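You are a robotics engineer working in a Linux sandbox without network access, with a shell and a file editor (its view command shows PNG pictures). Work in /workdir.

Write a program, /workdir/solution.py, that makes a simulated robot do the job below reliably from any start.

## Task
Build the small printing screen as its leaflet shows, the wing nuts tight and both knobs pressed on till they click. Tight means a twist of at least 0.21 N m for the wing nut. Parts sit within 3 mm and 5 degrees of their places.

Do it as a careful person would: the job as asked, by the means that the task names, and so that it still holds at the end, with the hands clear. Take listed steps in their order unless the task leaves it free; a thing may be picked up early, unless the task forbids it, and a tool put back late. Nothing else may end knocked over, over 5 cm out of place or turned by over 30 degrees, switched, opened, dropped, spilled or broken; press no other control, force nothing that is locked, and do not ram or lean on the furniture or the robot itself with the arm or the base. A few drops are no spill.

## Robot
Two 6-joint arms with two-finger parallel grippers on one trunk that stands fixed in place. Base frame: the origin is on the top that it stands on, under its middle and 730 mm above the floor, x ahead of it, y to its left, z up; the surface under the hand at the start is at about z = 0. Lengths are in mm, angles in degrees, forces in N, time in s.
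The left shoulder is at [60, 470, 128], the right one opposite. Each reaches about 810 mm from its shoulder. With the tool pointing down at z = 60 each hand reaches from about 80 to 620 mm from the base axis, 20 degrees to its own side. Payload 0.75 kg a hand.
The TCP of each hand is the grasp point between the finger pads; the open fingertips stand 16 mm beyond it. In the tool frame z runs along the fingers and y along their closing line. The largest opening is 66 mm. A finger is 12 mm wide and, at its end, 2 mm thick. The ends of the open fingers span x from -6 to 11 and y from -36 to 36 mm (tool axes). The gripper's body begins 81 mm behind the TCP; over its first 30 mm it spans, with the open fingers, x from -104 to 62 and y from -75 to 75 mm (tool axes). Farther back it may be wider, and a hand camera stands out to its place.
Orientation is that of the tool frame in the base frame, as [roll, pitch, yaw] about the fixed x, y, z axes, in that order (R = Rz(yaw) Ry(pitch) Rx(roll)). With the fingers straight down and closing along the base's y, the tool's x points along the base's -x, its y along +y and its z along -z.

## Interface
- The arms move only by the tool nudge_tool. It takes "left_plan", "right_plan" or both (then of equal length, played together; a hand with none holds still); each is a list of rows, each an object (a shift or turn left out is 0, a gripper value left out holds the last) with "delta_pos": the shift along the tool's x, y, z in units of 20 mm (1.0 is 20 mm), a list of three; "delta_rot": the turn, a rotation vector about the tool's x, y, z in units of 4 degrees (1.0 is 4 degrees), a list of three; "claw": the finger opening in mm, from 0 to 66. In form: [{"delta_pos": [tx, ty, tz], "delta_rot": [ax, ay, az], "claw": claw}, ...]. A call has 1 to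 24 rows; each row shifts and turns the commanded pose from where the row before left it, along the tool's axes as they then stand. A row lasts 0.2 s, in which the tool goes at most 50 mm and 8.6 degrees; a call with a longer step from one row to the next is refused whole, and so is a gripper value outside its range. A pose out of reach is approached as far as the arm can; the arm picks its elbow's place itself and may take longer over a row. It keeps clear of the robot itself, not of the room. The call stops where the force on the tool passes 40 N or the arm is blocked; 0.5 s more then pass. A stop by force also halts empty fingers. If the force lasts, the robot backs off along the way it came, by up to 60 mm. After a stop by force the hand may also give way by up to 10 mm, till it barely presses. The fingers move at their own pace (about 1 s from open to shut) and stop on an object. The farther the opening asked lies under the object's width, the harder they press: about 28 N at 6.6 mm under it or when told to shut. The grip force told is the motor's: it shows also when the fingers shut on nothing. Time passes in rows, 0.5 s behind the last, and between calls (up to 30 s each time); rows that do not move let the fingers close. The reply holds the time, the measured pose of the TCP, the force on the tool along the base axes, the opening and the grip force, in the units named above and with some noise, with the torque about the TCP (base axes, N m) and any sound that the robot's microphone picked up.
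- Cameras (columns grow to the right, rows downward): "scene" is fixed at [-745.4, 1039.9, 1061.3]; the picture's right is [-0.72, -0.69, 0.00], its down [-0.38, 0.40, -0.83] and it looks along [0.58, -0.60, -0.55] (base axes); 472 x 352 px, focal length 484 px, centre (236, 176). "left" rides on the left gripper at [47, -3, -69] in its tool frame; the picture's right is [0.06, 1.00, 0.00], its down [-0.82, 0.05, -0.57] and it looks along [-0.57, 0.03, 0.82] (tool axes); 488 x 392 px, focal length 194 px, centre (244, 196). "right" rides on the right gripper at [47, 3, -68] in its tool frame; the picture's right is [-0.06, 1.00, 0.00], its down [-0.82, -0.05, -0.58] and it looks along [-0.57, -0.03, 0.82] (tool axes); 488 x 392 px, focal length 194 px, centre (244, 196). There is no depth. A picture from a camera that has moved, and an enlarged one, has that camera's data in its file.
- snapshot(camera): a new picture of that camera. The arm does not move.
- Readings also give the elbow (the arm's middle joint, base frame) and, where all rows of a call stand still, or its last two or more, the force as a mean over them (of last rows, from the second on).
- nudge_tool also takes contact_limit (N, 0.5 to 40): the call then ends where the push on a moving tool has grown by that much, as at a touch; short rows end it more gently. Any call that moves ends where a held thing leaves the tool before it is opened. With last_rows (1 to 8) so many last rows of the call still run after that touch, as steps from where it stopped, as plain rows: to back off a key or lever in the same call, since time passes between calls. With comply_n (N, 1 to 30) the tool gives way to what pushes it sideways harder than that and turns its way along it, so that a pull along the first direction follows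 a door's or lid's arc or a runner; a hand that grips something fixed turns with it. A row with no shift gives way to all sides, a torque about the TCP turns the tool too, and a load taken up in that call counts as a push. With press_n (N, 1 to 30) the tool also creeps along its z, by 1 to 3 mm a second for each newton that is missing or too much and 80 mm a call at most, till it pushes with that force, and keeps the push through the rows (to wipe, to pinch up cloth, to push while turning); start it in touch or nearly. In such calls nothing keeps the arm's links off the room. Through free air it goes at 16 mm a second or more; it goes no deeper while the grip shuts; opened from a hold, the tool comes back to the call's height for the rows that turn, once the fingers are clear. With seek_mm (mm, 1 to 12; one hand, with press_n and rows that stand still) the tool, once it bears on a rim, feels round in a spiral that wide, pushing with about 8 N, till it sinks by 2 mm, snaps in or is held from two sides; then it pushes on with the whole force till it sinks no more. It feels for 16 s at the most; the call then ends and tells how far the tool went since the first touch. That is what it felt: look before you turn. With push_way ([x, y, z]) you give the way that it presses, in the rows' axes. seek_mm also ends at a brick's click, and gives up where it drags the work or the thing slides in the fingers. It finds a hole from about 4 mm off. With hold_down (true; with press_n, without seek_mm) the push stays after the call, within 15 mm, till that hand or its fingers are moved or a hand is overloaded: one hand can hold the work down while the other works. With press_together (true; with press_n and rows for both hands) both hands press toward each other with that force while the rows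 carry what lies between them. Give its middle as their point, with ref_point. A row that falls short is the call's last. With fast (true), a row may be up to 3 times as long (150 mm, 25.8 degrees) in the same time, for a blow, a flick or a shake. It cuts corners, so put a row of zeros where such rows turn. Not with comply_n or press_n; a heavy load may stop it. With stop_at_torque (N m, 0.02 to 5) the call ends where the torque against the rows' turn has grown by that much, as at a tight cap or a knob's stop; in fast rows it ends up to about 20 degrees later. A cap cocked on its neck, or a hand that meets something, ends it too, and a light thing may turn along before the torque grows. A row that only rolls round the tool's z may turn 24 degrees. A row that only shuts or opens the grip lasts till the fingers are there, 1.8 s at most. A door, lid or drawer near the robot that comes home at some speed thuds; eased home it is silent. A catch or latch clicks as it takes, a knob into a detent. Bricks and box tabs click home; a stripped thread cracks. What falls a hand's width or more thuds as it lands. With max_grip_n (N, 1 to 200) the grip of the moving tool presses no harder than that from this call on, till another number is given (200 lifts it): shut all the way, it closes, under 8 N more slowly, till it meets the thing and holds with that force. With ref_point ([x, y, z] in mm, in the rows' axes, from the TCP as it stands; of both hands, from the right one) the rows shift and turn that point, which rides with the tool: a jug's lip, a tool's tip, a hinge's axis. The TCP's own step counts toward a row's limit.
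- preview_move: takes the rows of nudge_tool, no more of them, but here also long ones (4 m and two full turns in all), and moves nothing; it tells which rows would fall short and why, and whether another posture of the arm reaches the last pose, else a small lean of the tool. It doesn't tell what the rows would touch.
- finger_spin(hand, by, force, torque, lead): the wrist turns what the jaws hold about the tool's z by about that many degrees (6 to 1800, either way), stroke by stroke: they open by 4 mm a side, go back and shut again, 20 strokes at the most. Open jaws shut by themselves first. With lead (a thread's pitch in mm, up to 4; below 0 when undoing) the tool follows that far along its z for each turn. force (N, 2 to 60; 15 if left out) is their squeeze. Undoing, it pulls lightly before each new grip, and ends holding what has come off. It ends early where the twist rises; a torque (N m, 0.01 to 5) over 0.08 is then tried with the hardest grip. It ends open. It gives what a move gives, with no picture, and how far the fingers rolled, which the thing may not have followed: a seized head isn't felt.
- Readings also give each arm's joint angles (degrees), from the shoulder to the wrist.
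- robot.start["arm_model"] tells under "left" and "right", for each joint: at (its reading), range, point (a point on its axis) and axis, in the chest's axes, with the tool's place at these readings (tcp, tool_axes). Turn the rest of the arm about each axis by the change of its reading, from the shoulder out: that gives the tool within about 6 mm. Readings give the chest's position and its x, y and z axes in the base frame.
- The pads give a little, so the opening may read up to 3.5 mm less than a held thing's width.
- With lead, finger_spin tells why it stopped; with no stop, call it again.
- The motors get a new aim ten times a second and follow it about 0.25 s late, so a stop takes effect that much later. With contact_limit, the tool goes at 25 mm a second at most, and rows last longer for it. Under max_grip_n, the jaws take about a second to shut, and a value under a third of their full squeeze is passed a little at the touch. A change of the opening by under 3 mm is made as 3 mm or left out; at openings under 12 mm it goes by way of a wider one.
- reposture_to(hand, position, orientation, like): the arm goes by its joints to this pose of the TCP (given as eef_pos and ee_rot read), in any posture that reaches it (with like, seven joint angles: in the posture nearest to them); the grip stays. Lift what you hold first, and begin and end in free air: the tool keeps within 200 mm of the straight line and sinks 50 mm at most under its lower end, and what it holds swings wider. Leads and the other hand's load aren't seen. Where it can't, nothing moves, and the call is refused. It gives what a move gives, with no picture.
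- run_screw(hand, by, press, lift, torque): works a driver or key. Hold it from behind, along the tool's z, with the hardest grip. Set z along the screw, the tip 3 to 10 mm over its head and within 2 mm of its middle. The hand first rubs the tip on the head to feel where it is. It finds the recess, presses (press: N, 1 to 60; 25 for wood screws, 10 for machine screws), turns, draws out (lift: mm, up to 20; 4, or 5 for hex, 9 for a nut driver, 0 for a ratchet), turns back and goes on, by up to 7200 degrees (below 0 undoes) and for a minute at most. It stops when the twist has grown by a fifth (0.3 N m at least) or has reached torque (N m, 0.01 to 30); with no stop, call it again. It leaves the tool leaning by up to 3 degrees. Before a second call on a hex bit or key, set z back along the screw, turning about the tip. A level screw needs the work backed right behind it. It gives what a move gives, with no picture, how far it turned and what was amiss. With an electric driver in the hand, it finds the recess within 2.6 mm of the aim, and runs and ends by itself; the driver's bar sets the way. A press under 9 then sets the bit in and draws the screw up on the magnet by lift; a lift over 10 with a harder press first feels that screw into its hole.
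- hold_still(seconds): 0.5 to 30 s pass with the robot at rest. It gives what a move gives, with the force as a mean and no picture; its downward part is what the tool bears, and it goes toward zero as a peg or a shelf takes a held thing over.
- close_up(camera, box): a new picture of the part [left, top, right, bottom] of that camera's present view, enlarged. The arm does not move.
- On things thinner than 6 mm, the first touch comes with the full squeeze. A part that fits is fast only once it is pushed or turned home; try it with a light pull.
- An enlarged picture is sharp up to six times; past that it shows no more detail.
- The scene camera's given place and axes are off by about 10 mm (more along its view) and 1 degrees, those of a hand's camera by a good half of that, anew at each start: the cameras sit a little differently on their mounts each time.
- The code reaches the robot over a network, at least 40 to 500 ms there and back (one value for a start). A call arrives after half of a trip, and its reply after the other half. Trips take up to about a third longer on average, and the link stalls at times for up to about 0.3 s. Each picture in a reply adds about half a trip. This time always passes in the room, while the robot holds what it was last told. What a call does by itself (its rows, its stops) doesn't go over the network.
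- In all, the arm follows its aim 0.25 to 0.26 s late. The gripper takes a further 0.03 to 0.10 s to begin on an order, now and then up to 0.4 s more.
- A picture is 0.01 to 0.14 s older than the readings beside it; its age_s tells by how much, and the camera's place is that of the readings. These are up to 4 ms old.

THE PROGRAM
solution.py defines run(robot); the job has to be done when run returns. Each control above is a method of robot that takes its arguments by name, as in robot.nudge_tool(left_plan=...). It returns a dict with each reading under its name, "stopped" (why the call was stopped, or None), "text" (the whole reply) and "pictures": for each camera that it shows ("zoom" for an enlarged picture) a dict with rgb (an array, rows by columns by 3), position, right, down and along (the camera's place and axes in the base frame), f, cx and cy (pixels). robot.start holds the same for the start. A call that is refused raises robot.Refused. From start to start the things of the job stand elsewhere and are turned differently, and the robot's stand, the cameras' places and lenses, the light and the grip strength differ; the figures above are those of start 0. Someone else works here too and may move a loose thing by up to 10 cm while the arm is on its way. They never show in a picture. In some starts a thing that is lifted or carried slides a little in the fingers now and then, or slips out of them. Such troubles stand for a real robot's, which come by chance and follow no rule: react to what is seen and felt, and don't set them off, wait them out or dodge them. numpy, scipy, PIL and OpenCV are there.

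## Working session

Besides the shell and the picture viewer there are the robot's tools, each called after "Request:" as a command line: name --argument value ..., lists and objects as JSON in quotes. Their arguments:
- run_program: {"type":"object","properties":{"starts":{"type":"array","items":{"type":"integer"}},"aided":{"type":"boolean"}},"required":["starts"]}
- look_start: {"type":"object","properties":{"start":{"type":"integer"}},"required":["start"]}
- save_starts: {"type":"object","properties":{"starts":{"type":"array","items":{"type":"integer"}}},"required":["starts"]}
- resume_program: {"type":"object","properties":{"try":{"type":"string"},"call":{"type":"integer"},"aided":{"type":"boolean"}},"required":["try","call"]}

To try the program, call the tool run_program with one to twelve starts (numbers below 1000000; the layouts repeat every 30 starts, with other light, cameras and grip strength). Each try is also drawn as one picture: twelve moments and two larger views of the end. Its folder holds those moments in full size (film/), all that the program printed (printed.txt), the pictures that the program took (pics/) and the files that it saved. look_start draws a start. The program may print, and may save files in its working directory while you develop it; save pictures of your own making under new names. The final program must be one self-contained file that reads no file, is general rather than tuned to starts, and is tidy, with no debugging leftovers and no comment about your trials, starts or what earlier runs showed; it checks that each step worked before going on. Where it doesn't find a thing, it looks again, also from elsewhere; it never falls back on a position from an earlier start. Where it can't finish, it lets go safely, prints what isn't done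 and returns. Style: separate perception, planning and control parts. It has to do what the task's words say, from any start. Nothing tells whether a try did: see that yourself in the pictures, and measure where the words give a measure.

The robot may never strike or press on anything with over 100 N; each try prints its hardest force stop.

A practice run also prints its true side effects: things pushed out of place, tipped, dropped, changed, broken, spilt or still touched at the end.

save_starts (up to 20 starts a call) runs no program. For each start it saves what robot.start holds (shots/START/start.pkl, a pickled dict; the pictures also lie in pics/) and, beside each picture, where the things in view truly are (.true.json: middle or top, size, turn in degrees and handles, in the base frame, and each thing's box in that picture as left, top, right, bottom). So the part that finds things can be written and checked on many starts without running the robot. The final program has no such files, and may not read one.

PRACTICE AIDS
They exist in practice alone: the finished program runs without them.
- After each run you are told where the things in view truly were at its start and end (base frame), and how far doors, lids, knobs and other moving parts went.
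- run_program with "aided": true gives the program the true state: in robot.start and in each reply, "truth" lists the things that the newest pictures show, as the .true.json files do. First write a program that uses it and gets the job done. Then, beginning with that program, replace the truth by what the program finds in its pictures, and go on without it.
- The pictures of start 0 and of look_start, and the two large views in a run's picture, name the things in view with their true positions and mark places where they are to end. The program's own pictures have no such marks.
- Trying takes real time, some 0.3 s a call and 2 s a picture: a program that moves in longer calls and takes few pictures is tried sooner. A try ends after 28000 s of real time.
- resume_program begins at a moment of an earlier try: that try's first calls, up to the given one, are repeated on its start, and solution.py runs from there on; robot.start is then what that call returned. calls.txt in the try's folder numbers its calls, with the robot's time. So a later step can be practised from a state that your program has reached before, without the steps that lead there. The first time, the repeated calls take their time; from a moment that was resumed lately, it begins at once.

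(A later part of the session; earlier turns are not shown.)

View /workdir/pics/m.png

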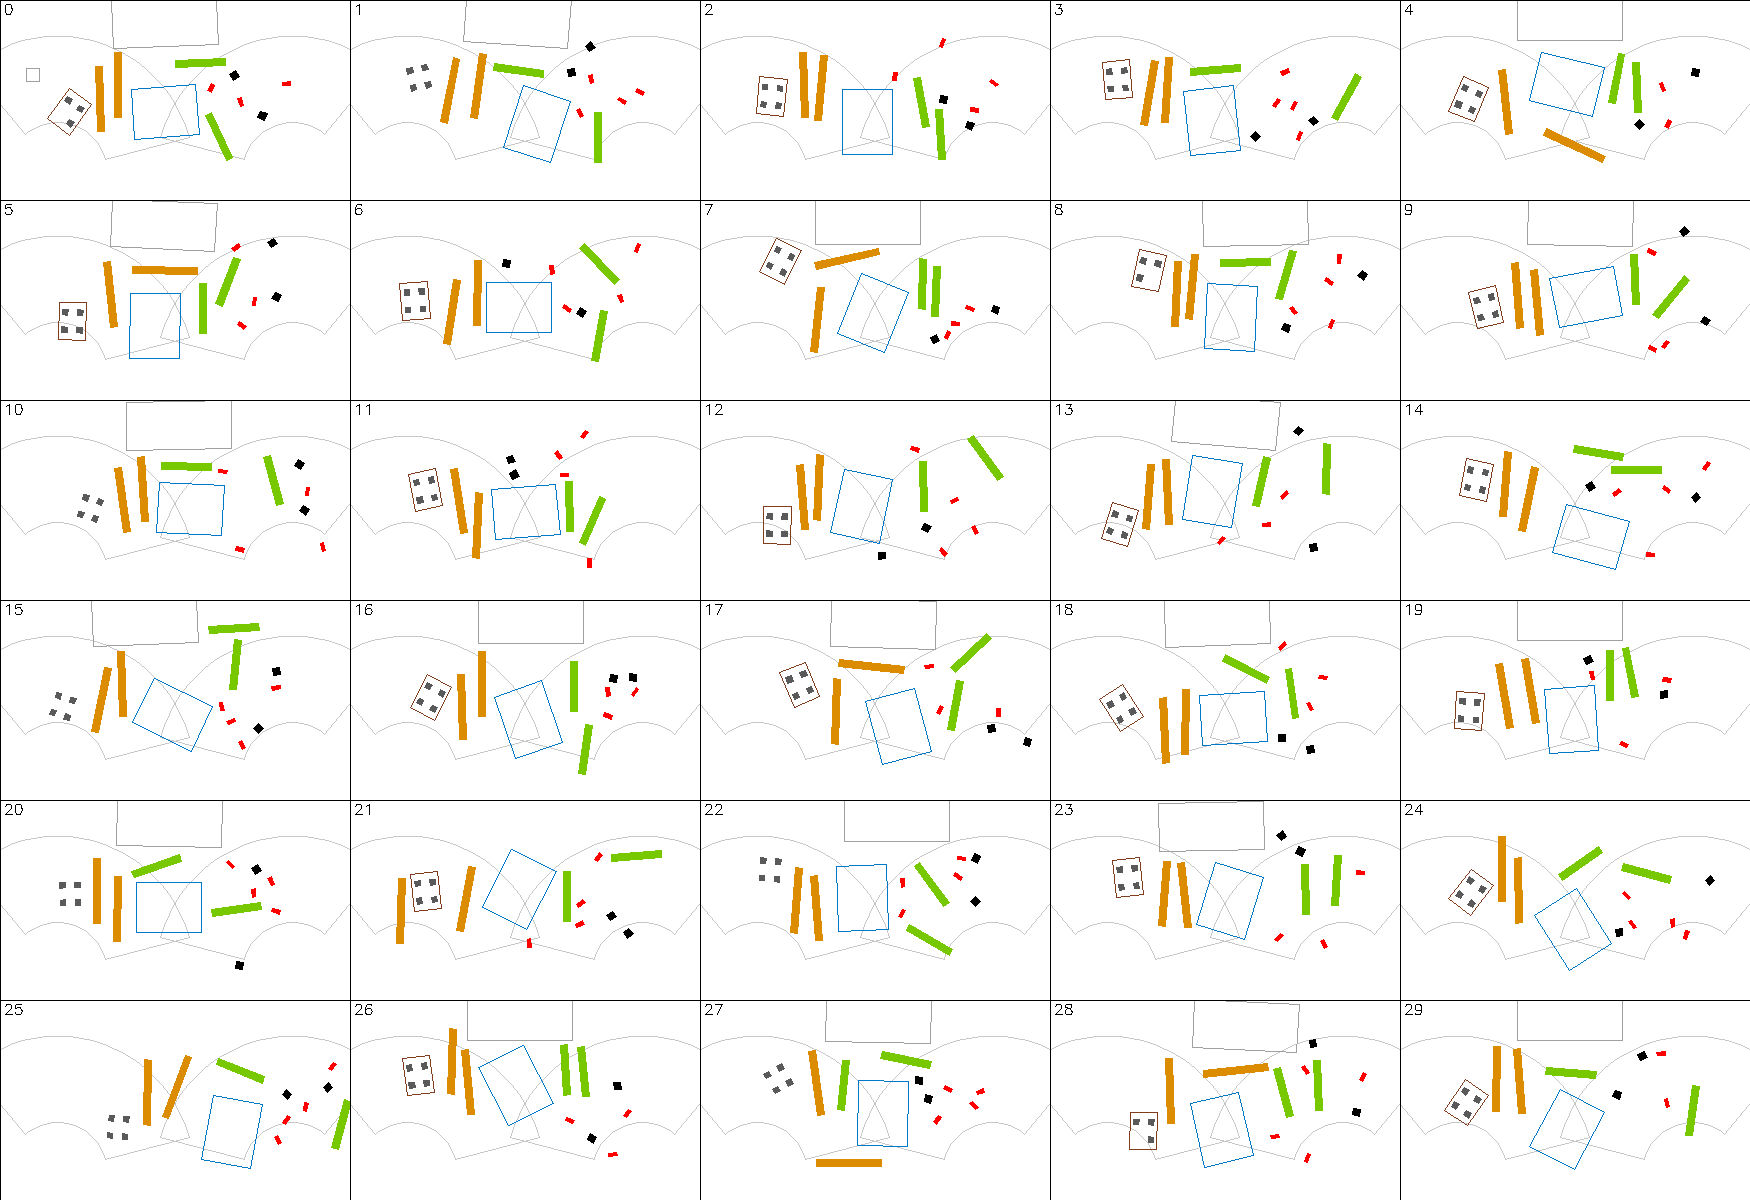

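View /workdir/start0/pics/000_scene.png

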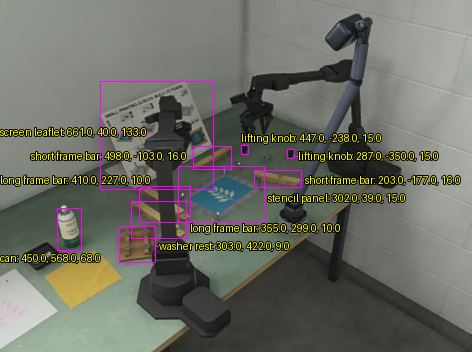

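```bash
cd /workdir && cat >> src/g_grips.py <<'EOF'


def viewing_pose(room, side, p, height=70.0):
    """The easiest tool pose from which the hand's camera looks down on a point, or None."""
    options = []
    for turn, lean in itertools.product((0, 45, -45, 90, -90, 135, -135), (0, 15, -15, 30, 42)):
        tool = tool_pose(p, bearing(side, p) + turn, lean)
        tool = tool @ shift(-12, 0, (height - p[2]) / tool[2, 2])
        options.append((strain(room, side, tool, 15) + 0.3 * abs(lean) + 0.02 * abs(turn), len(options), tool))
    cost, _, tool = min(options)
    return tool if cost < np.inf else None
EOF
python3 - <<'EOF'
import re
s=open('/workdir/src/i_skills.py').read()
s=s.replace('''    def take(self, part, grip):''','''    def inspect(self, part):
        """Finds out what a roughly known small part is and how it lies; tells whether one was there."""
        p = part.middle
        floor = self.scene.floor_under(p, [part])
        self.travel(viewing_pose(self.room, self.side, p, floor + 80), 66)
        picture = self.arm.look_closely(p + WASHER.corners * (2.6, 2.6, 8) - (0, 0, 10))
        found = small_part_at(picture, p, floor, [part.kind], self.scene.blockers([part]))
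        keep('inspect', picture, *([(found.kind.model, found.pose)] if found else []))
        if found:
            note('inspect', found.kind.name, found.middle, found.middle - p, tilt_of(found.pose))
            part.kind, part.pose, part.seen_closely = found.kind, found.pose, True
        return bool(found)

    def take(self, part, grip):''')
open('/workdir/src/i_skills.py','w').write(s)
EOF
cat > dev/t_wash.py <<'EOF'
def run(robot):
    job=restored(); sc=job.scene
    L,R=[Hand(job.arms[s],sc) for s in ('left','right')]
    sc.move_panel(flat_pose(*sc.panel[:2,3],yaw_of(sc.panel)))
    for p in sc.mounted(): p.pose=sc.seat_pose(p.kind,p.seat)@max(turns_of(p.kind),key=lambda t:(sc.seat_pose(p.kind,p.seat)@t)[:3,0]@p.pose[:3,0])
    seats=np.argsort([sc.seat_pose(WASHER,k)[1,3] for k in range(4)])[:2]
    H=L; arm=H.arm
    for seat in seats:
        part=sc.loose(WASHER)[0]
        note(H.inspect(part))
        goals=[(0,sc.seat_pose(WASHER,seat)@t) for t in turns_of(WASHER)]
        tr=best_transfer(job.room,H.side,part,usable_grips(sc,job.room,H.side,part),goals)
        note('transfer',tr.cost,tr.grip.lean,tr.goal[:3,3]); S=inverse(sc.panel)@tr.goal
        H.take(part,tr.grip); H.aim(S); H.line_up(S)
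        def st(t): note(t,pose_error(arm.tool@H.held,sc.panel@S),arm.aim-arm.q-arm.slack(arm.q)[0])
        arm.dip(H.height_over(S)-3.5); st('dip')
        H.let_go(); part.seat=int(seat); part.pose=sc.panel@S
        H.check_pose(part); H.measure_panel([arm.look()])
    job.park(arm); checkpoint(job,'wash')
EOF
python3 dev/build.py runs/021_start0/ck_0236_short.bin dev/t_wash.py dev/wrap.py
```

```text
resume 021_start0 call 236
```

Request:
resume_program --try "021_start0" --call 236

```text
start 0: the program ran to its end; ended at 339 s after 69 calls; force stops 0; side effects: none; picture: runs/025_start0/film.png
truly, at the start (base frame, mm): stencil panel middle [302.0, 39.0, 15.0], turned -86.0 degrees; long frame bar middle [410.0, 227.0, 10.0], turned 0.0 degrees; short frame bar middle [203.0, -177.0, 16.0], turned 25.0 degrees; long frame bar middle [355.0, 299.0, 10.0], turned 2.0 degrees; short frame bar middle [498.0, -103.0, 16.0], turned 93.0 degrees; washer middle [257.0, 419.0, 18.0], turned -126.0 degrees; washer middle [349.0, 426.0, 18.0], turned -126.0 degrees; washer middle [314.0, 378.0, 18.0], turned -126.0 degrees; lifting knob middle [287.0, -350.0, 15.0], turned 67.0 degrees; lifting knob middle [447.0, -238.0, 15.0], turned -149.0 degrees; wing nut middle [398.0, -145.0, 7.0], turned 154.0 degrees; wing nut middle [415.0, -447.0, 7.0], turned 91.0 degrees; wing nut middle [341.0, -263.0, 7.0], turned -162.0 degrees; washer rest middle [303.0, 422.0, 9.0], turned -126.0 degrees; screen leaflet middle [661.0, 40.0, 133.0], turned -88.0 degrees; can middle [450.0, 568.0, 68.0], turned -90.0 degrees
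truly, at the end (base frame, mm): stencil panel middle [302.0, 39.0, 15.0], turned -86.0 degrees; long frame bar middle [388.0, 46.0, 12.0], turned -86.0 degrees; short frame bar middle [310.0, -77.0, 18.0], turned 4.0 degrees; long frame bar middle [216.0, 32.0, 12.0], turned -86.0 degrees; short frame bar middle [498.0, -103.0, 16.0], turned 93.0 degrees; washer middle [397.0, -70.0, 23.0], turned -136.0 degrees; lifting knob middle [287.0, -350.0, 15.0], turned 67.0 degrees; lifting knob middle [447.0, -238.0, 15.0], turned -149.0 degrees; wing nut middle [398.0, -145.0, 7.0], turned 154.0 degrees; wing nut middle [490.0, -345.0, 7.0], turned 163.0 degrees; wing nut middle [415.0, -447.0, 7.0], turned 91.0 degrees; wing nut middle [341.0, -263.0, 7.0], turned -162.0 degrees; washer rest middle [303.0, 422.0, 9.0], turned -126.0 degrees; can middle [450.0, 568.0, 68.0], turned -90.0 degrees; calico middle [298.0, 623.0, 1.0], its own corners [[214.0, 711.0, 1.0], [209.0, 544.0, 1.0], [376.0, 537.0, 1.0], [382.0, 704.0, 1.0]], 100% lying open; tray middle [460.0, 668.0, 10.0], turned -90.0 degrees
truly, parts that move: glue can nozzle slides from 0 (shut) to 3 (open) mm: -0 at the start, -0 to -0 on the way, -0 at the end
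```

```bash
cd /workdir && grep '^#' runs/025_start0/replies.txt; cat > dev/ks.py <<'EOF'
import sys,glob,cv2,numpy as np
run=sys.argv[1]; lo=int(sys.argv[2]) if len(sys.argv)>2 else 0; hi=int(sys.argv[3]) if len(sys.argv)>3 else 99999
pat=sys.argv[4] if len(sys.argv)>4 else ''
fs=[f for f in sorted(glob.glob(f'/workdir/runs/{run}*/k_*{pat}*.jpg')) if lo<=int(f.split('/k_')[1][:4])<=hi]
ims=[cv2.resize(cv2.imread(f),(488,392)) for f in fs][:20]; cols=min(len(ims),3 if len(ims)<=6 else 4 if len(ims)<=12 else 5)
S=np.zeros((392*((len(ims)+cols-1)//cols),488*cols,3),np.uint8)
for k,i in enumerate(ims): S[k//cols*392:k//cols*392+392,k%cols*488:k%cols*488+488]=i
s=min(1,1400/S.shape[1]); cv2.imwrite('/workdir/pics/m.png',cv2.resize(S,None,fx=s,fy=s,interpolation=cv2.INTER_AREA)); print(len(fs))
EOF
python3 dev/ks.py 025
```

```text
# inspect washer [259.1 417.   17.9] [-0.9 -5.  -0.3] 1.09
# True
# transfer 6.16 12 [227.5 -84.9  22. ]
# check washer 0.91 350 [0.2 0.2 0.1 0.3 0.5 0.2]
# at grip [-0.5  0.5 -0.4 -0.2  0.3 -0. ]
# gripped 20.8 28.3 [-0.4  0.5 -0.4 -0.1  0.3  0.2]
# hold 0.79 383 [ 0.6 -0.3 -0.9  0.5  0.7 -0.2]
# panel 0.88 91 [ 1.2 -0.2  0.3 -0.   0.2 -0.1]
# lined up 0.94 [-0.4 -0.1 -1.1 -1.4 -0.2 -0.2]
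# dip [-0.4  1.4  2.9  2.3  0.4  0.1] [ 0.1  0.7  0.4 -0.1 -0.5 -0. ]
# check washer 0.88 257 [-0.5  0.5  0.3 -0.1 -0.1  0.7]
# panel 0.83 46 [ 0.2  0.4 -0.   0.1  0.3 -0.1]
# inspect washer [315.9 376.1  18. ] [-2.1 -3.9 -0.3] 0.73
# True
# transfer 15.36 22 [400.3 -73.6  21.2]
# check washer 0.9 350 [-0.1  0.6  0.1  0.2  0.3 -0.8]
# at grip [-0.1  0.6 -1.1 -0.1  0.2  0. ]
# gripped 20.8 28.6 [-0.4  1.  -0.6  0.1  0.4  0.2]
# hold 0.89 381 [ 0.1 -0.3 -0.8  0.3  0.3  0.1]
# panel 0.93 185 [-1.1  2.2  1.7  0.1 -0.1  0. ]
# lined up 0.95 [ 0.2  0.4 -0.8 -0.5 -0.4 -0.2]
# dip [-0.5  0.9  2.7  1.1  0.5  0.1] [ 0.   1.  -0.1 -0.2  0.1 -0. ]
# check washer 0.47 350 [-0.5  1.4  1.2 -0.6 -1.4  0.5]
# panel 0.65 24 [-0.7 -0.1 -0.7  0.1  0.1  0.4]
12
```

View /workdir/pics/m.png

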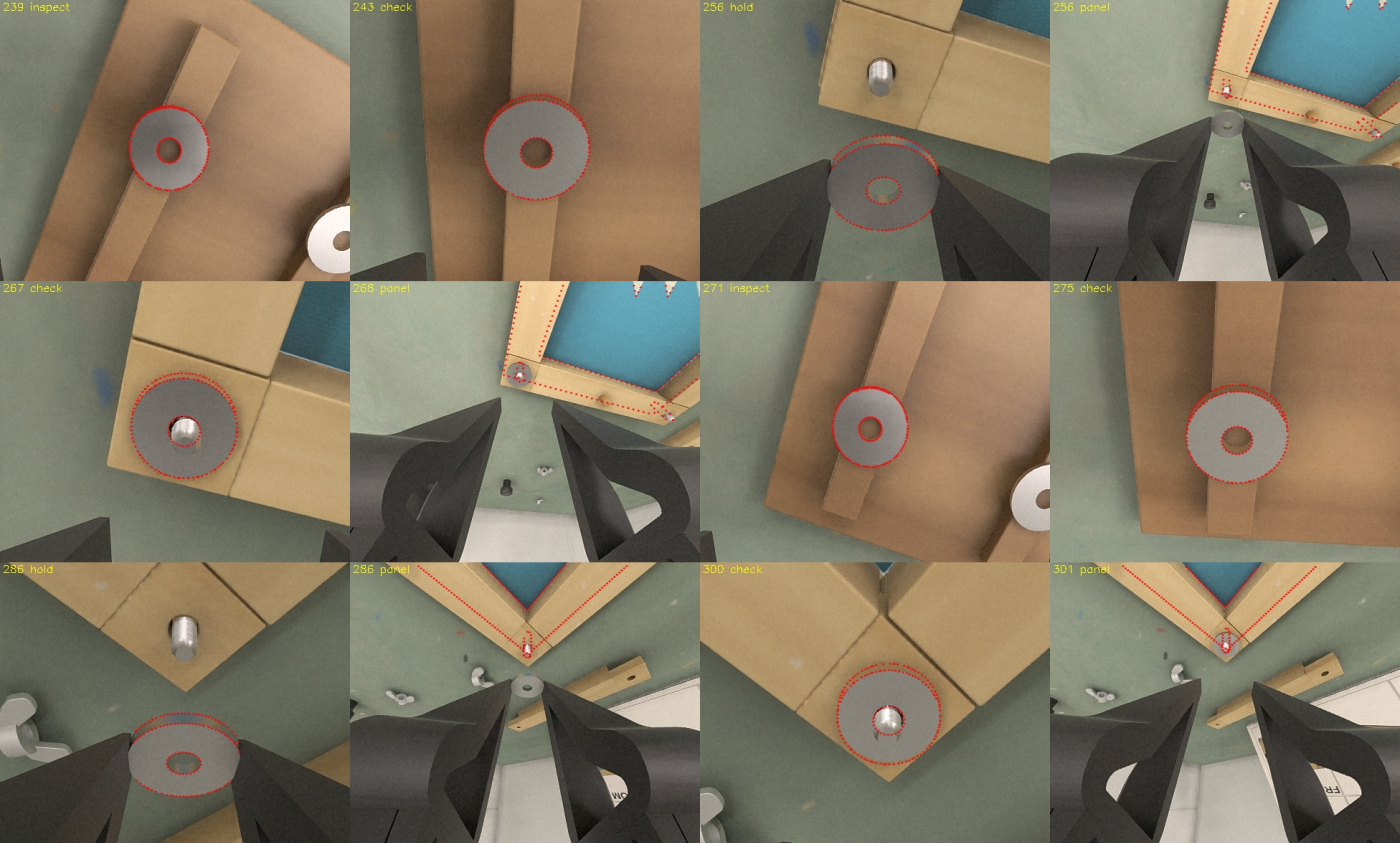

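```bash
cd /workdir && ls runs/025_start0/*.bin && cat > dev/t_nut1.py <<'EOF'
def run(robot):
    job=restored(); sc=job.scene
    H=Hand(job.arms['right'],sc); arm=H.arm
    for part in sc.loose(NUT)+sc.loose(KNOB): H.inspect(part)
    checkpoint(job,'insp')
    spots=[(330,-330),(260,-270),(400,-330)]
    for part,spot in zip(sorted(sc.loose(NUT),key=lambda p:radius_of('right',p.middle))[:3],spots):
        spot=part.middle[:2]
        goals=[]
        for yaw,res in itertools.product(range(0,360,30),(0,10,20,28)):
            G=pose(rot_z(yaw)@rot_x(res)); G[:3,3]=(*spot,7*np.sin(np.radians(res)))
            goals.append((res*.7,G))
        tr=best_transfer(job.room,H.side,part,usable_grips(sc,job.room,H.side,part),goals)
        if not tr: note('no transfer'); continue
        note('transfer',tr.cost,tr.grip.lean,tilt_of(tr.goal),tilt_of(tr.grip.tool_for(tr.goal)))
        H.take(part,tr.grip)
        H.measure_hold([arm.look_closely(H.around(arm.tool@H.held,NUT,5))])
        tool=tr.goal@inverse(H.held)
        H.travel(shift(z=8)@tool); arm.settle(shift(z=8)@tool,2,1.5,3,5,2)
        H.measure_hold([arm.look_closely(H.around(arm.tool@H.held,NUT,5))])
        arm.dip(pose_error(arm.tool,tool)[2]+1); note('down',pose_error(arm.tool,tool))
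        H.measure_hold([arm.look_closely(H.around(arm.tool@H.held,NUT,5))])
        H.let_go(); part.pose=flat_pose(*part.pose[:2,3],yaw_of(part.pose))
        H.inspect(part)
    checkpoint(job,'stood')
EOF
python3 dev/build.py runs/025_start0/ck_*_wash.bin dev/t_nut1.py dev/wrap.py
```

```text
runs/025_start0/ck_0305_wash.bin
resume 025_start0 call 305
```

Request:
resume_program --try "025_start0" --call 305

```text
start 0: the program ran to its end; ended at 368 s after 25 calls; force stops 0; side effects: none; picture: runs/026_start0/film.png
truly, at the start (base frame, mm): stencil panel middle [302.0, 39.0, 15.0], turned -86.0 degrees; long frame bar middle [410.0, 227.0, 10.0], turned 0.0 degrees; short frame bar middle [203.0, -177.0, 16.0], turned 25.0 degrees; long frame bar middle [355.0, 299.0, 10.0], turned 2.0 degrees; short frame bar middle [498.0, -103.0, 16.0], turned 93.0 degrees; washer middle [257.0, 419.0, 18.0], turned -126.0 degrees; washer middle [349.0, 426.0, 18.0], turned -126.0 degrees; washer middle [314.0, 378.0, 18.0], turned -126.0 degrees; lifting knob middle [287.0, -350.0, 15.0], turned 67.0 degrees; lifting knob middle [447.0, -238.0, 15.0], turned -149.0 degrees; wing nut middle [398.0, -145.0, 7.0], turned 154.0 degrees; wing nut middle [415.0, -447.0, 7.0], turned 91.0 degrees; wing nut middle [341.0, -263.0, 7.0], turned -162.0 degrees; washer rest middle [303.0, 422.0, 9.0], turned -126.0 degrees; screen leaflet middle [661.0, 40.0, 133.0], turned -88.0 degrees; can middle [450.0, 568.0, 68.0], turned -90.0 degrees
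truly, at the end (base frame, mm): stencil panel middle [302.0, 39.0, 15.0], turned -86.0 degrees; long frame bar middle [388.0, 46.0, 12.0], turned -86.0 degrees; short frame bar middle [310.0, -77.0, 18.0], turned 4.0 degrees; long frame bar middle [216.0, 32.0, 12.0], turned -86.0 degrees; short frame bar middle [498.0, -103.0, 16.0], turned 93.0 degrees; washer middle [292.0, 467.0, 18.0], turned -126.0 degrees; washer middle [349.0, 426.0, 18.0], turned -126.0 degrees; washer middle [397.0, -70.0, 23.0], turned -136.0 degrees; lifting knob middle [287.0, -350.0, 15.0], turned 67.0 degrees; lifting knob middle [447.0, -238.0, 15.0], turned -149.0 degrees; wing nut middle [490.0, -345.0, 7.0], turned 163.0 degrees; wing nut middle [415.0, -447.0, 7.0], turned 91.0 degrees; wing nut middle [292.0, -275.0, 7.0], turned -172.0 degrees; glue can nozzle middle [450.0, 568.0, 147.0], slid to -0.0 (shut 0.0, open 3.0); washer rest middle [303.0, 422.0, 9.0], turned -126.0 degrees; can middle [450.0, 568.0, 68.0], turned -90.0 degrees
truly, parts that move: glue can nozzle slides from 0 (shut) to 3 (open) mm: -0 at the start, -0 to -0 on the way, -0 at the end
Traceback (most recent call last):
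  File "solution.py", line 1770, in run
    try: _run(P)
         ~~~~^^^
  File "solution.py", line 1693, in run
    H.take(part,tr.grip)
    ~~~~~~^^^^^^^^^^^^^^
  File "solution.py", line 1515, in take
    raise Missed("the part is not where it was")
<run_path>.Missed: the part is not where it was
```

```bash
cd /workdir && grep -v '^[0-9]' runs/026_start0/replies.txt; python3 dev/ks.py 026
```

```text
# inspect wing nut [ 413.4 -449.3    7.9] [-0.6 -1.3 -1.1] 90.25
# inspect wing nut [ 490.2 -348.3    6.6] [ 0.2 -0.3 -2.4] 90.17
# inspect wing nut [ 341.5 -265.7    7.7] [-0.5  0.3 -1.3] 91.97
# inspect wing nut [ 399.4 -147.4    7.6] [ 3.4 -1.4 -1.4] 90.15
# inspect knob [ 448.7 -241.4   14.3] [-3.3 -1.4 -0.7] 0.23
# inspect knob [ 287.4 -351.6   14. ] [-0.6  2.4 -1. ] 0.83
# transfer 20.43 40 10.0 138.03
# check wing nut 0.0 306 [0. 0. 0. 0. 0. 0.]
Traceback (most recent call last):
  File "solution.py", line 1770, in run
    try: _run(P)
         ~~~~^^^
  File "solution.py", line 1693, in run
    H.take(part,tr.grip)
    ~~~~~~^^^^^^^^^^^^^^
  File "solution.py", line 1515, in take
    raise Missed("the part is not where it was")
<run_path>.Missed: the part is not where it was
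7
```

View /workdir/pics/m.png

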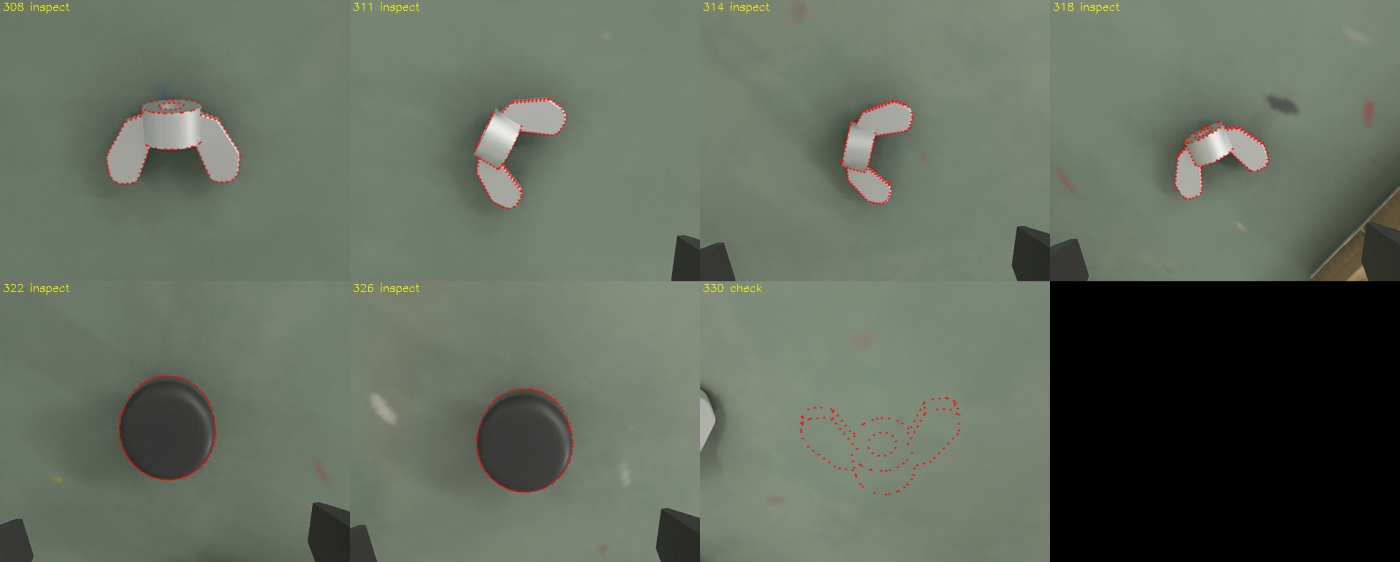

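```bash
cd /workdir && python3 - <<'EOF'
s=open('/workdir/src/e_stock.py').read()
s=s.replace('''    scene.parts = [bar for bar in bars if bar]
    known = panel | grown(board, 4)
    for bar in scene.parts:
''','''    scene.parts = scene.mounted() + [bar for bar in bars if bar]
    known = panel | grown(board, 4)
    for bar in scene.parts:
''')
open('/workdir/src/e_stock.py','w').write(s)
s=open('/workdir/dev/t_nut1.py').read()
s=s.replace('''    for part in sc.loose(NUT)+sc.loose(KNOB): H.inspect(part)
''','''    arm.take(robot.start); arm.sync(); job.park(arm); job.survey()
    note([(p.kind.name[:2],*p.middle[:2].round().astype(int).tolist()) for p in job.scene.loose()])
    for part in sc.loose(NUT)+sc.loose(KNOB):
        if part.middle[1]<0 and not H.inspect(part): sc.parts.remove(part)
''').replace("job=restored(); sc=job.scene","job=restored(); sc=job.scene; PROXY.n=330")
open('/workdir/dev/t_nut1.py','w').write(s)
EOF
python3 dev/build.py runs/025_start0/ck_*_wash.bin dev/t_nut1.py dev/wrap.py
```

```text
resume 025_start0 call 305
```

Request:
resume_program --try "026_start0" --call 330

```text
start 0: the program ran to its end; ended at 473 s after 104 calls; force stops 0; side effects: frame nut3 is still touched; picture: runs/027_start0/film.png
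truly, at the start (base frame, mm): stencil panel middle [302.0, 39.0, 15.0], turned -86.0 degrees; long frame bar middle [410.0, 227.0, 10.0], turned 0.0 degrees; short frame bar middle [203.0, -177.0, 16.0], turned 25.0 degrees; long frame bar middle [355.0, 299.0, 10.0], turned 2.0 degrees; short frame bar middle [498.0, -103.0, 16.0], turned 93.0 degrees; washer middle [257.0, 419.0, 18.0], turned -126.0 degrees; washer middle [349.0, 426.0, 18.0], turned -126.0 degrees; washer middle [314.0, 378.0, 18.0], turned -126.0 degrees; lifting knob middle [287.0, -350.0, 15.0], turned 67.0 degrees; lifting knob middle [447.0, -238.0, 15.0], turned -149.0 degrees; wing nut middle [398.0, -145.0, 7.0], turned 154.0 degrees; wing nut middle [415.0, -447.0, 7.0], turned 91.0 degrees; wing nut middle [341.0, -263.0, 7.0], turned -162.0 degrees; washer rest middle [303.0, 422.0, 9.0], turned -126.0 degrees; screen leaflet middle [661.0, 40.0, 133.0], turned -88.0 degrees; can middle [450.0, 568.0, 68.0], turned -90.0 degrees
truly, at the end (base frame, mm): stencil panel middle [302.0, 39.0, 15.0], turned -86.0 degrees; long frame bar middle [388.0, 46.0, 12.0], turned -86.0 degrees; short frame bar middle [310.0, -77.0, 18.0], turned 4.0 degrees; long frame bar middle [216.0, 32.0, 12.0], turned -86.0 degrees; short frame bar middle [498.0, -103.0, 16.0], turned 93.0 degrees; washer middle [292.0, 467.0, 18.0], turned -126.0 degrees; washer middle [225.0, -83.0, 23.0], turned -163.0 degrees; washer middle [349.0, 426.0, 18.0], turned -126.0 degrees; lifting knob middle [287.0, -350.0, 15.0], turned 67.0 degrees; lifting knob middle [447.0, -238.0, 15.0], turned -149.0 degrees; wing nut middle [490.0, -345.0, 7.0], turned 163.0 degrees; wing nut middle [301.0, -276.0, 7.0],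 turned 165.0 degrees; washer rest middle [303.0, 422.0, 9.0], turned -126.0 degrees; can middle [450.0, 568.0, 68.0], turned -90.0 degrees; calico middle [298.0, 623.0, 1.0], its own corners [[214.0, 711.0, 1.0], [209.0, 544.0, 1.0], [376.0, 537.0, 1.0], [382.0, 704.0, 1.0]], 100% lying open; tray middle [460.0, 668.0, 10.0], turned -90.0 degrees
truly, parts that move: glue can nozzle slides from 0 (shut) to 3 (open) mm: -0 at the start, -0 to -0 on the way, -0 at the end
Traceback (most recent call last):
  File "solution.py", line 1773, in run
    try: _run(P)
         ~~~~^^^
  File "solution.py", line 1696, in run
    H.take(part,tr.grip)
    ~~~~~~^^^^^^^^^^^^^^
  File "solution.py", line 1529, in take
    raise Missed("the fingers did not close on the part")
<run_path>.Missed: the fingers did not close on the part
```

```bash
cd /workdir && grep -v '^[0-9]' runs/027_start0/replies.txt; ls runs/027_start0/*.bin; python3 dev/ks.py 027 400
```

```text
# [('sh', 500, -105), ('kn', 452, -240), ('kn', 288, -354), ('wa', 294, 470), ('wa', 352, 426), ('wi', 414, -448), ('wi', 490, -348), ('wi', 292, -278), ('wi', 398, -148), ('kn', 62, 376)]
# inspect wing nut [ 413.4 -449.3    7.5] [-0.6 -1.3 -1.5] 90.33
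# inspect wing nut [ 490.4 -348.7    6.8] [ 0.4 -0.7 -2.2] 89.71
# inspect wing nut [ 292.5 -276.3    6.3] [ 0.5  1.7 -2.7] 90.19
# inspect wing nut [ 399.7 -147.2    7.7] [ 1.7  0.8 -1.3] 90.04
# inspect knob [ 448.8 -241.6   14.1] [-3.2 -1.6 -0.9] 0.94
# inspect knob [ 287.1 -351.4   14. ] [-0.9  2.6 -1. ] 0.36
# transfer 20.44 40 10.0 139.32
# check wing nut 0.89 295 [-1.2  0.   0.6 -0.2  1.1  0.7]
# at grip [-0.4 -0.5  0.  -0.   0.1 -0.1]
# gripped 7.9 28.0 [ 0.1 -1.2 -0.3 -0.2  0.4  0. ]
Traceback (most recent call last):
  File "solution.py", line 1773, in run
    try: _run(P)
         ~~~~^^^
  File "solution.py", line 1696, in run
    H.take(part,tr.grip)
    ~~~~~~^^^^^^^^^^^^^^
  File "solution.py", line 1529, in take
    raise Missed("the fingers did not close on the part")
<run_path>.Missed: the fingers did not close on the part
runs/027_start0/ck_0427_insp.bin
7
```

View /workdir/pics/m.png

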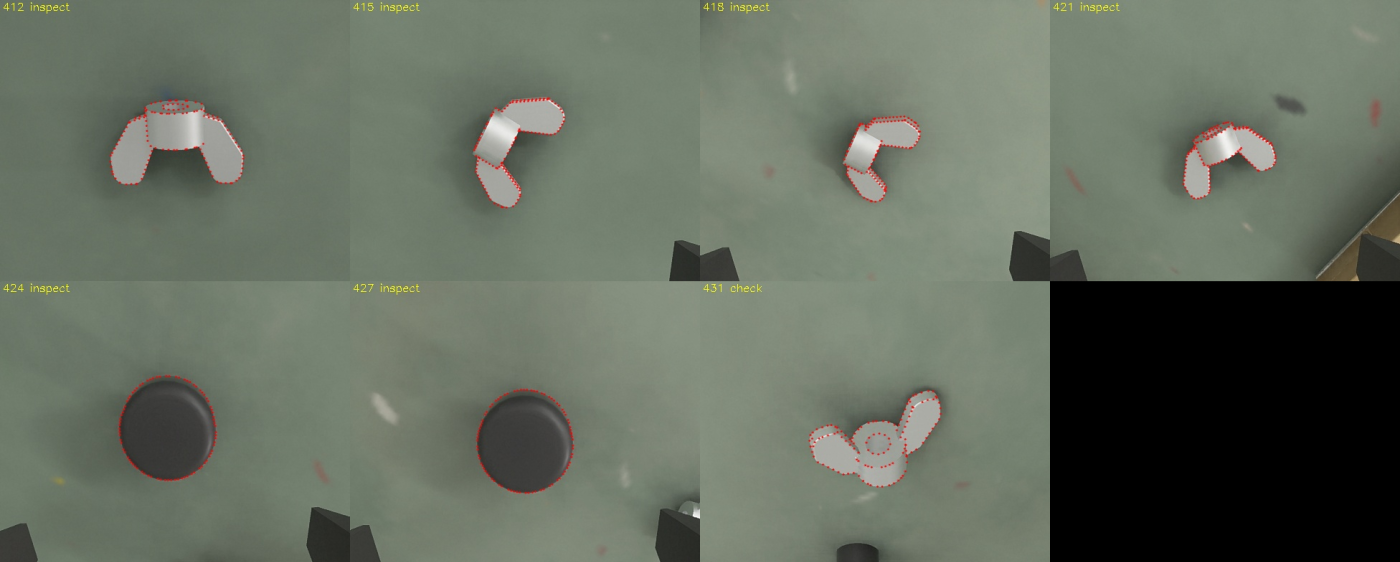

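```bash
cd /workdir && cat > dev/q.py <<'EOF'
import sys; sys.path.insert(0,'/workdir/dev')
from dv import *
for f in sorted(glob.glob('/workdir/runs/02[67]*/k_*inspect.pkl')+glob.glob('/workdir/runs/027*/k_*check.pkl')):
    cam,tool,Ts=pickle.load(open(f,'rb')); T=Ts[0]; print(f[-32:],T[:3,3],'roll',np.degrees(np.arcsin(T[2,0])).round(1),'tilt',round(tilt_of(T),1))
EOF
python3 dev/q.py; tail -12 runs/027_start0/replies.txt | cut -c1-250 | head -5; ls runs/027_start0/film | tail -4
```

```text
ns/026_start0/k_0308_inspect.pkl [ 404.39 -449.43    7.93] roll 0.2 tilt 90.2
ns/026_start0/k_0311_inspect.pkl [ 487.41 -356.86    6.65] roll -2.9 tilt 90.2
ns/026_start0/k_0314_inspect.pkl [ 344.13 -274.29    7.99] roll 0.6 tilt 92.0
ns/026_start0/k_0318_inspect.pkl [ 395.42 -155.47    7.67] roll 0.0 tilt 90.1
ns/026_start0/k_0322_inspect.pkl [ 448.77 -241.36   -0.68] roll 0.2 tilt 0.2
ns/026_start0/k_0326_inspect.pkl [ 287.59 -351.63   -0.99] roll 0.8 tilt 0.8
ns/027_start0/k_0412_inspect.pkl [ 404.38 -449.44    7.59] roll -0.2 tilt 90.3
ns/027_start0/k_0415_inspect.pkl [ 487.58 -357.23    6.76] roll -3.1 tilt 89.7
ns/027_start0/k_0418_inspect.pkl [ 293.77 -285.17    6.37] roll 16.6 tilt 90.2
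ns/027_start0/k_0421_inspect.pkl [ 395.69 -155.28    7.67] roll 0.5 tilt 90.0
ns/027_start0/k_0424_inspect.pkl [ 448.96 -241.73   -0.94] roll 0.6 tilt 0.9
ns/027_start0/k_0427_inspect.pkl [ 287.17 -351.31   -0.95] roll 0.3 tilt 0.4
runs/027_start0/k_0431_check.pkl [ 292.59 -285.13    6.98] roll 17.7 tilt 90.2
434 nudge r t=473.3 n=2 {'max_grip_n': 200.0} p=[288.0, -262.0, 18.8] F=[0.0, 0.5, 3.3] M=[-0.15, 0.04, -0.1] gap=7.9 28.0 
# gripped 7.9 28.0 [ 0.1 -1.2 -0.3 -0.2  0.4  0. ]
Traceback (most recent call last):
  File "solution.py", line 1773, in run
    try: _run(P)
08_441s.png
09_467s.png
10_467s.png
11_473s.png
```

View /workdir/runs/027_start0/film.png

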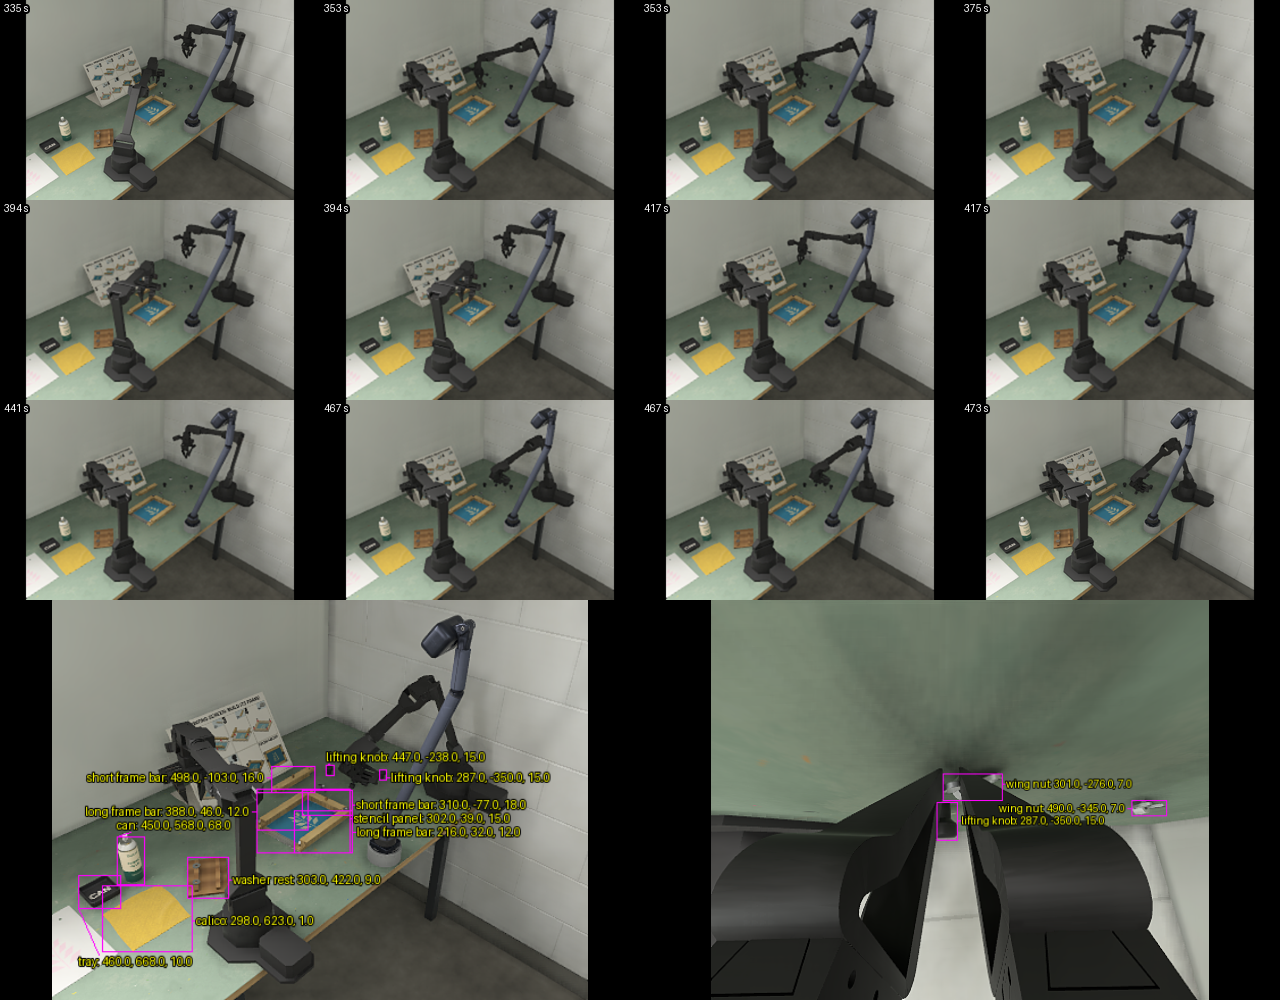

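```bash
cd /workdir && python3 - <<'EOF'
s=open('/workdir/src/g_grips.py').read()
a=s.index('def pinch'); b=s.index('class Grip')
s=s[:a]+'''def pinch(point, yaw, lean, low):
    """The tool's pose with its lowest corner at height `low` and the point midway across the pads."""
    outline = apply(tool_pose((0, 0, 0), 0, lean), PAD_OUTLINE)
    k = outline[:, 2].argmin()
    height = outline[k, 2] + max(point[2] - low, 2.0)
    across = [np.interp(height, edge[:, 2], edge[:, 0]) for edge in (outline[k:], outline[k::-1])]
    return tool_pose((point[0], point[1], low) - rot_z(yaw) @ (np.mean(across), 0, outline[k, 2]), yaw, lean)


'''+s[b:]
s=s.replace("TIP_CORNERS = np.array([(-1.2, 0, 15.3), (8.6, 0, 15.6)])","PAD_OUTLINE = np.array([(-15.6, 0, -24.7), (-1.2, 0, 15.3), (8.6, 0, 15.6), (16.2, 0, -24.4)])")
a=s.index('    elif abs(T[2, 2]) < 0.5:'); b=s.index('    else:\n        on_rail')
s=s[:a]+'''    elif kind is NUT:
        tips = apply(T, [(16.5, 0, 13), (-16.5, 0, 13)])
        point = np.r_[tips.mean(0)[:2], tips[:, 2].min()]
        for flip, lean in itertools.product((90, -90), leans + (-32,)):
            tool = pinch(point, yaw_of(T) + flip, lean, max(point[2] - 6.5 - 2.5 * part.upright, floor - 1))
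            grips.append(Grip(part, tool @ shift(x=2.5 * (lean == 0 and part.upright)), 33, 5, 0.3 * abs(lean), lean))
    elif abs(T[2, 2]) < 0.5:
        for flip, lean in itertools.product((0, 180), leans + (-32,)):
            tool = pinch(apply(T, (0, 0, 23)), heading(T[:3, 2]) + flip, lean, floor + 5)
            grips.append(Grip(part, tool, 28, 6, 0.3 * abs(lean), lean))
'''+s[b:]
open('/workdir/src/g_grips.py','w').write(s)
s=open('/workdir/dev/t_nut1.py').read()
a=s.index('    arm.take(robot.start)'); b=s.index('    spots=')
s=s[:a]+s[b:].replace("; PROXY.n=330","")
s=s.replace("; PROXY.n=330","")
open('/workdir/dev/t_nut1.py','w').write(s)
EOF
python3 dev/build.py runs/027_start0/ck_0427_insp.bin dev/t_nut1.py dev/wrap.py
```

```text
resume 027_start0 call 427
```

Request:
resume_program --try "027_start0" --call 427

```text
start 0: the program ran to its end; ended at 555 s after 75 calls; force stops 0; side effects: none; picture: runs/028_start0/film.png
truly, at the start (base frame, mm): stencil panel middle [302.0, 39.0, 15.0], turned -86.0 degrees; long frame bar middle [410.0, 227.0, 10.0], turned 0.0 degrees; short frame bar middle [203.0, -177.0, 16.0], turned 25.0 degrees; long frame bar middle [355.0, 299.0, 10.0], turned 2.0 degrees; short frame bar middle [498.0, -103.0, 16.0], turned 93.0 degrees; washer middle [257.0, 419.0, 18.0], turned -126.0 degrees; washer middle [349.0, 426.0, 18.0], turned -126.0 degrees; washer middle [314.0, 378.0, 18.0], turned -126.0 degrees; lifting knob middle [287.0, -350.0, 15.0], turned 67.0 degrees; lifting knob middle [447.0, -238.0, 15.0], turned -149.0 degrees; wing nut middle [398.0, -145.0, 7.0], turned 154.0 degrees; wing nut middle [415.0, -447.0, 7.0], turned 91.0 degrees; wing nut middle [341.0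, -263.0, 7.0], turned -162.0 degrees; washer rest middle [303.0, 422.0, 9.0], turned -126.0 degrees; screen leaflet middle [661.0, 40.0, 133.0], turned -88.0 degrees; can middle [450.0, 568.0, 68.0], turned -90.0 degrees
truly, at the end (base frame, mm): stencil panel middle [302.0, 39.0, 15.0], turned -86.0 degrees; long frame bar middle [388.0, 46.0, 12.0], turned -86.0 degrees; short frame bar middle [310.0, -77.0, 18.0], turned 4.0 degrees; long frame bar middle [216.0, 32.0, 12.0], turned -86.0 degrees; short frame bar middle [498.0, -103.0, 16.0], turned 93.0 degrees; washer middle [292.0, 467.0, 18.0], turned -126.0 degrees; washer middle [349.0, 426.0, 18.0], turned -126.0 degrees; lifting knob middle [287.0, -350.0, 15.0], turned 67.0 degrees; lifting knob middle [447.0, -238.0, 15.0], turned -149.0 degrees; wing nut middle [490.0, -347.0, 9.0], turned -29.0 degrees; glue can nozzle middle [450.0, 568.0, 147.0], slid to -0.0 (shut 0.0, open 3.0); washer rest middle [303.0, 422.0, 9.0], turned -126.0 degrees; can middle [450.0, 568.0, 68.0], turned -90.0 degrees; calico middle [298.0, 623.0, 1.0], its own corners [[214.0, 711.0, 1.0], [209.0, 544.0, 1.0], [376.0, 537.0, 1.0], [382.0, 704.0, 1.0]], 100% lying open; tray middle [460.0, 668.0, 10.0], turned -90.0 degrees; screen leaflet middle [661.0, 40.0, 133.0], turned -88.0 degrees
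truly, parts that move: glue can nozzle slides from 0 (shut) to 3 (open) mm: -0 at the start, -0 to -0 on the way, -0 at the end
```

```bash
cd /workdir && grep -v '^[0-9]' runs/028_start0/replies.txt; ls runs/028_start0/*.bin; python3 dev/ks.py 028
```

```text
# transfer 24.45 40 10.0 139.33
# check wing nut 0.88 295 [-1.1 -0.2  0.8 -0.1  1.   0.8]
# at grip [-1.  -0.1 -1.6  0.2  0.1 -0.4]
# gripped 30.3 28.8 [ 0.5 -0.3 -1.4  0.3  0.2 -0.4]
# hold 0.85 293 [-0.5  0.1  0.1  1.2  0.8 -0.6]
# hold 0.88 293 [-0.  -0.   0.1  0.1 -0.4 -0.1]
# down [-1.4 -1.9  0.6 -0.9  1.1  0.1]
# hold 0.92 296 [ 0.   0.  -0.1  0.2 -0.1  0.1]
# inspect wing nut [ 291.4 -277.9    9.8] [0.6 0.6 0.8] 0.27
# transfer 28.84 -32 20.0 141.67
# check wing nut 0.92 263 [ 0.1  0.2  0.5 -0.  -0.6  0.3]
# at grip [-0.5  0.7 -1.   0.1  0.  -0.2]
# gripped 31.8 27.7 [-0.2  0.8 -1.1  0.1 -0.1 -0.2]
# hold 0.78 243 [0.6 0.3 0.5 0.9 2.1 1. ]
# hold 0.9 251 [-0.1  0.  -0.1 -0.9 -1.9 -0.7]
# down [-0.5 -2.  -0.4 -0.6  1.4  0.6]
# hold 0.91 243 [ 0.  -0.  -0.  -0.4 -0.2 -0.2]
# inspect wing nut [ 412.8 -450.    10.1] [0.4 1.6 1.1] 1.22
# transfer 25.74 40 10.0 140.27
# check wing nut 0.9 303 [-1.   1.1  0.8  0.6  2.1  1.4]
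# at grip [-1.1 -1.3 -1.   0.3  0.  -0.4]
# gripped 31.8 28.5 [-0.1 -1.8 -0.8  0.2 -0.2 -0.6]
# hold 0.85 286 [-0.8  0.3  0.5  0.5  0.4 -1.3]
# hold 0.91 284 [-0.  -0.  -0.   0.2 -0.6 -0. ]
# down [-0.  -1.6  1.  -0.4  0.8  0. ]
# hold 0.92 284 [ 0.   0.  -0.1 -0.1 -0.  -0. ]
# inspect wing nut [ 490.4 -350.5    8.6] [ 0.3 -0.1 -0.4] 7.08
runs/028_start0/ck_0502_stood.bin
15
```

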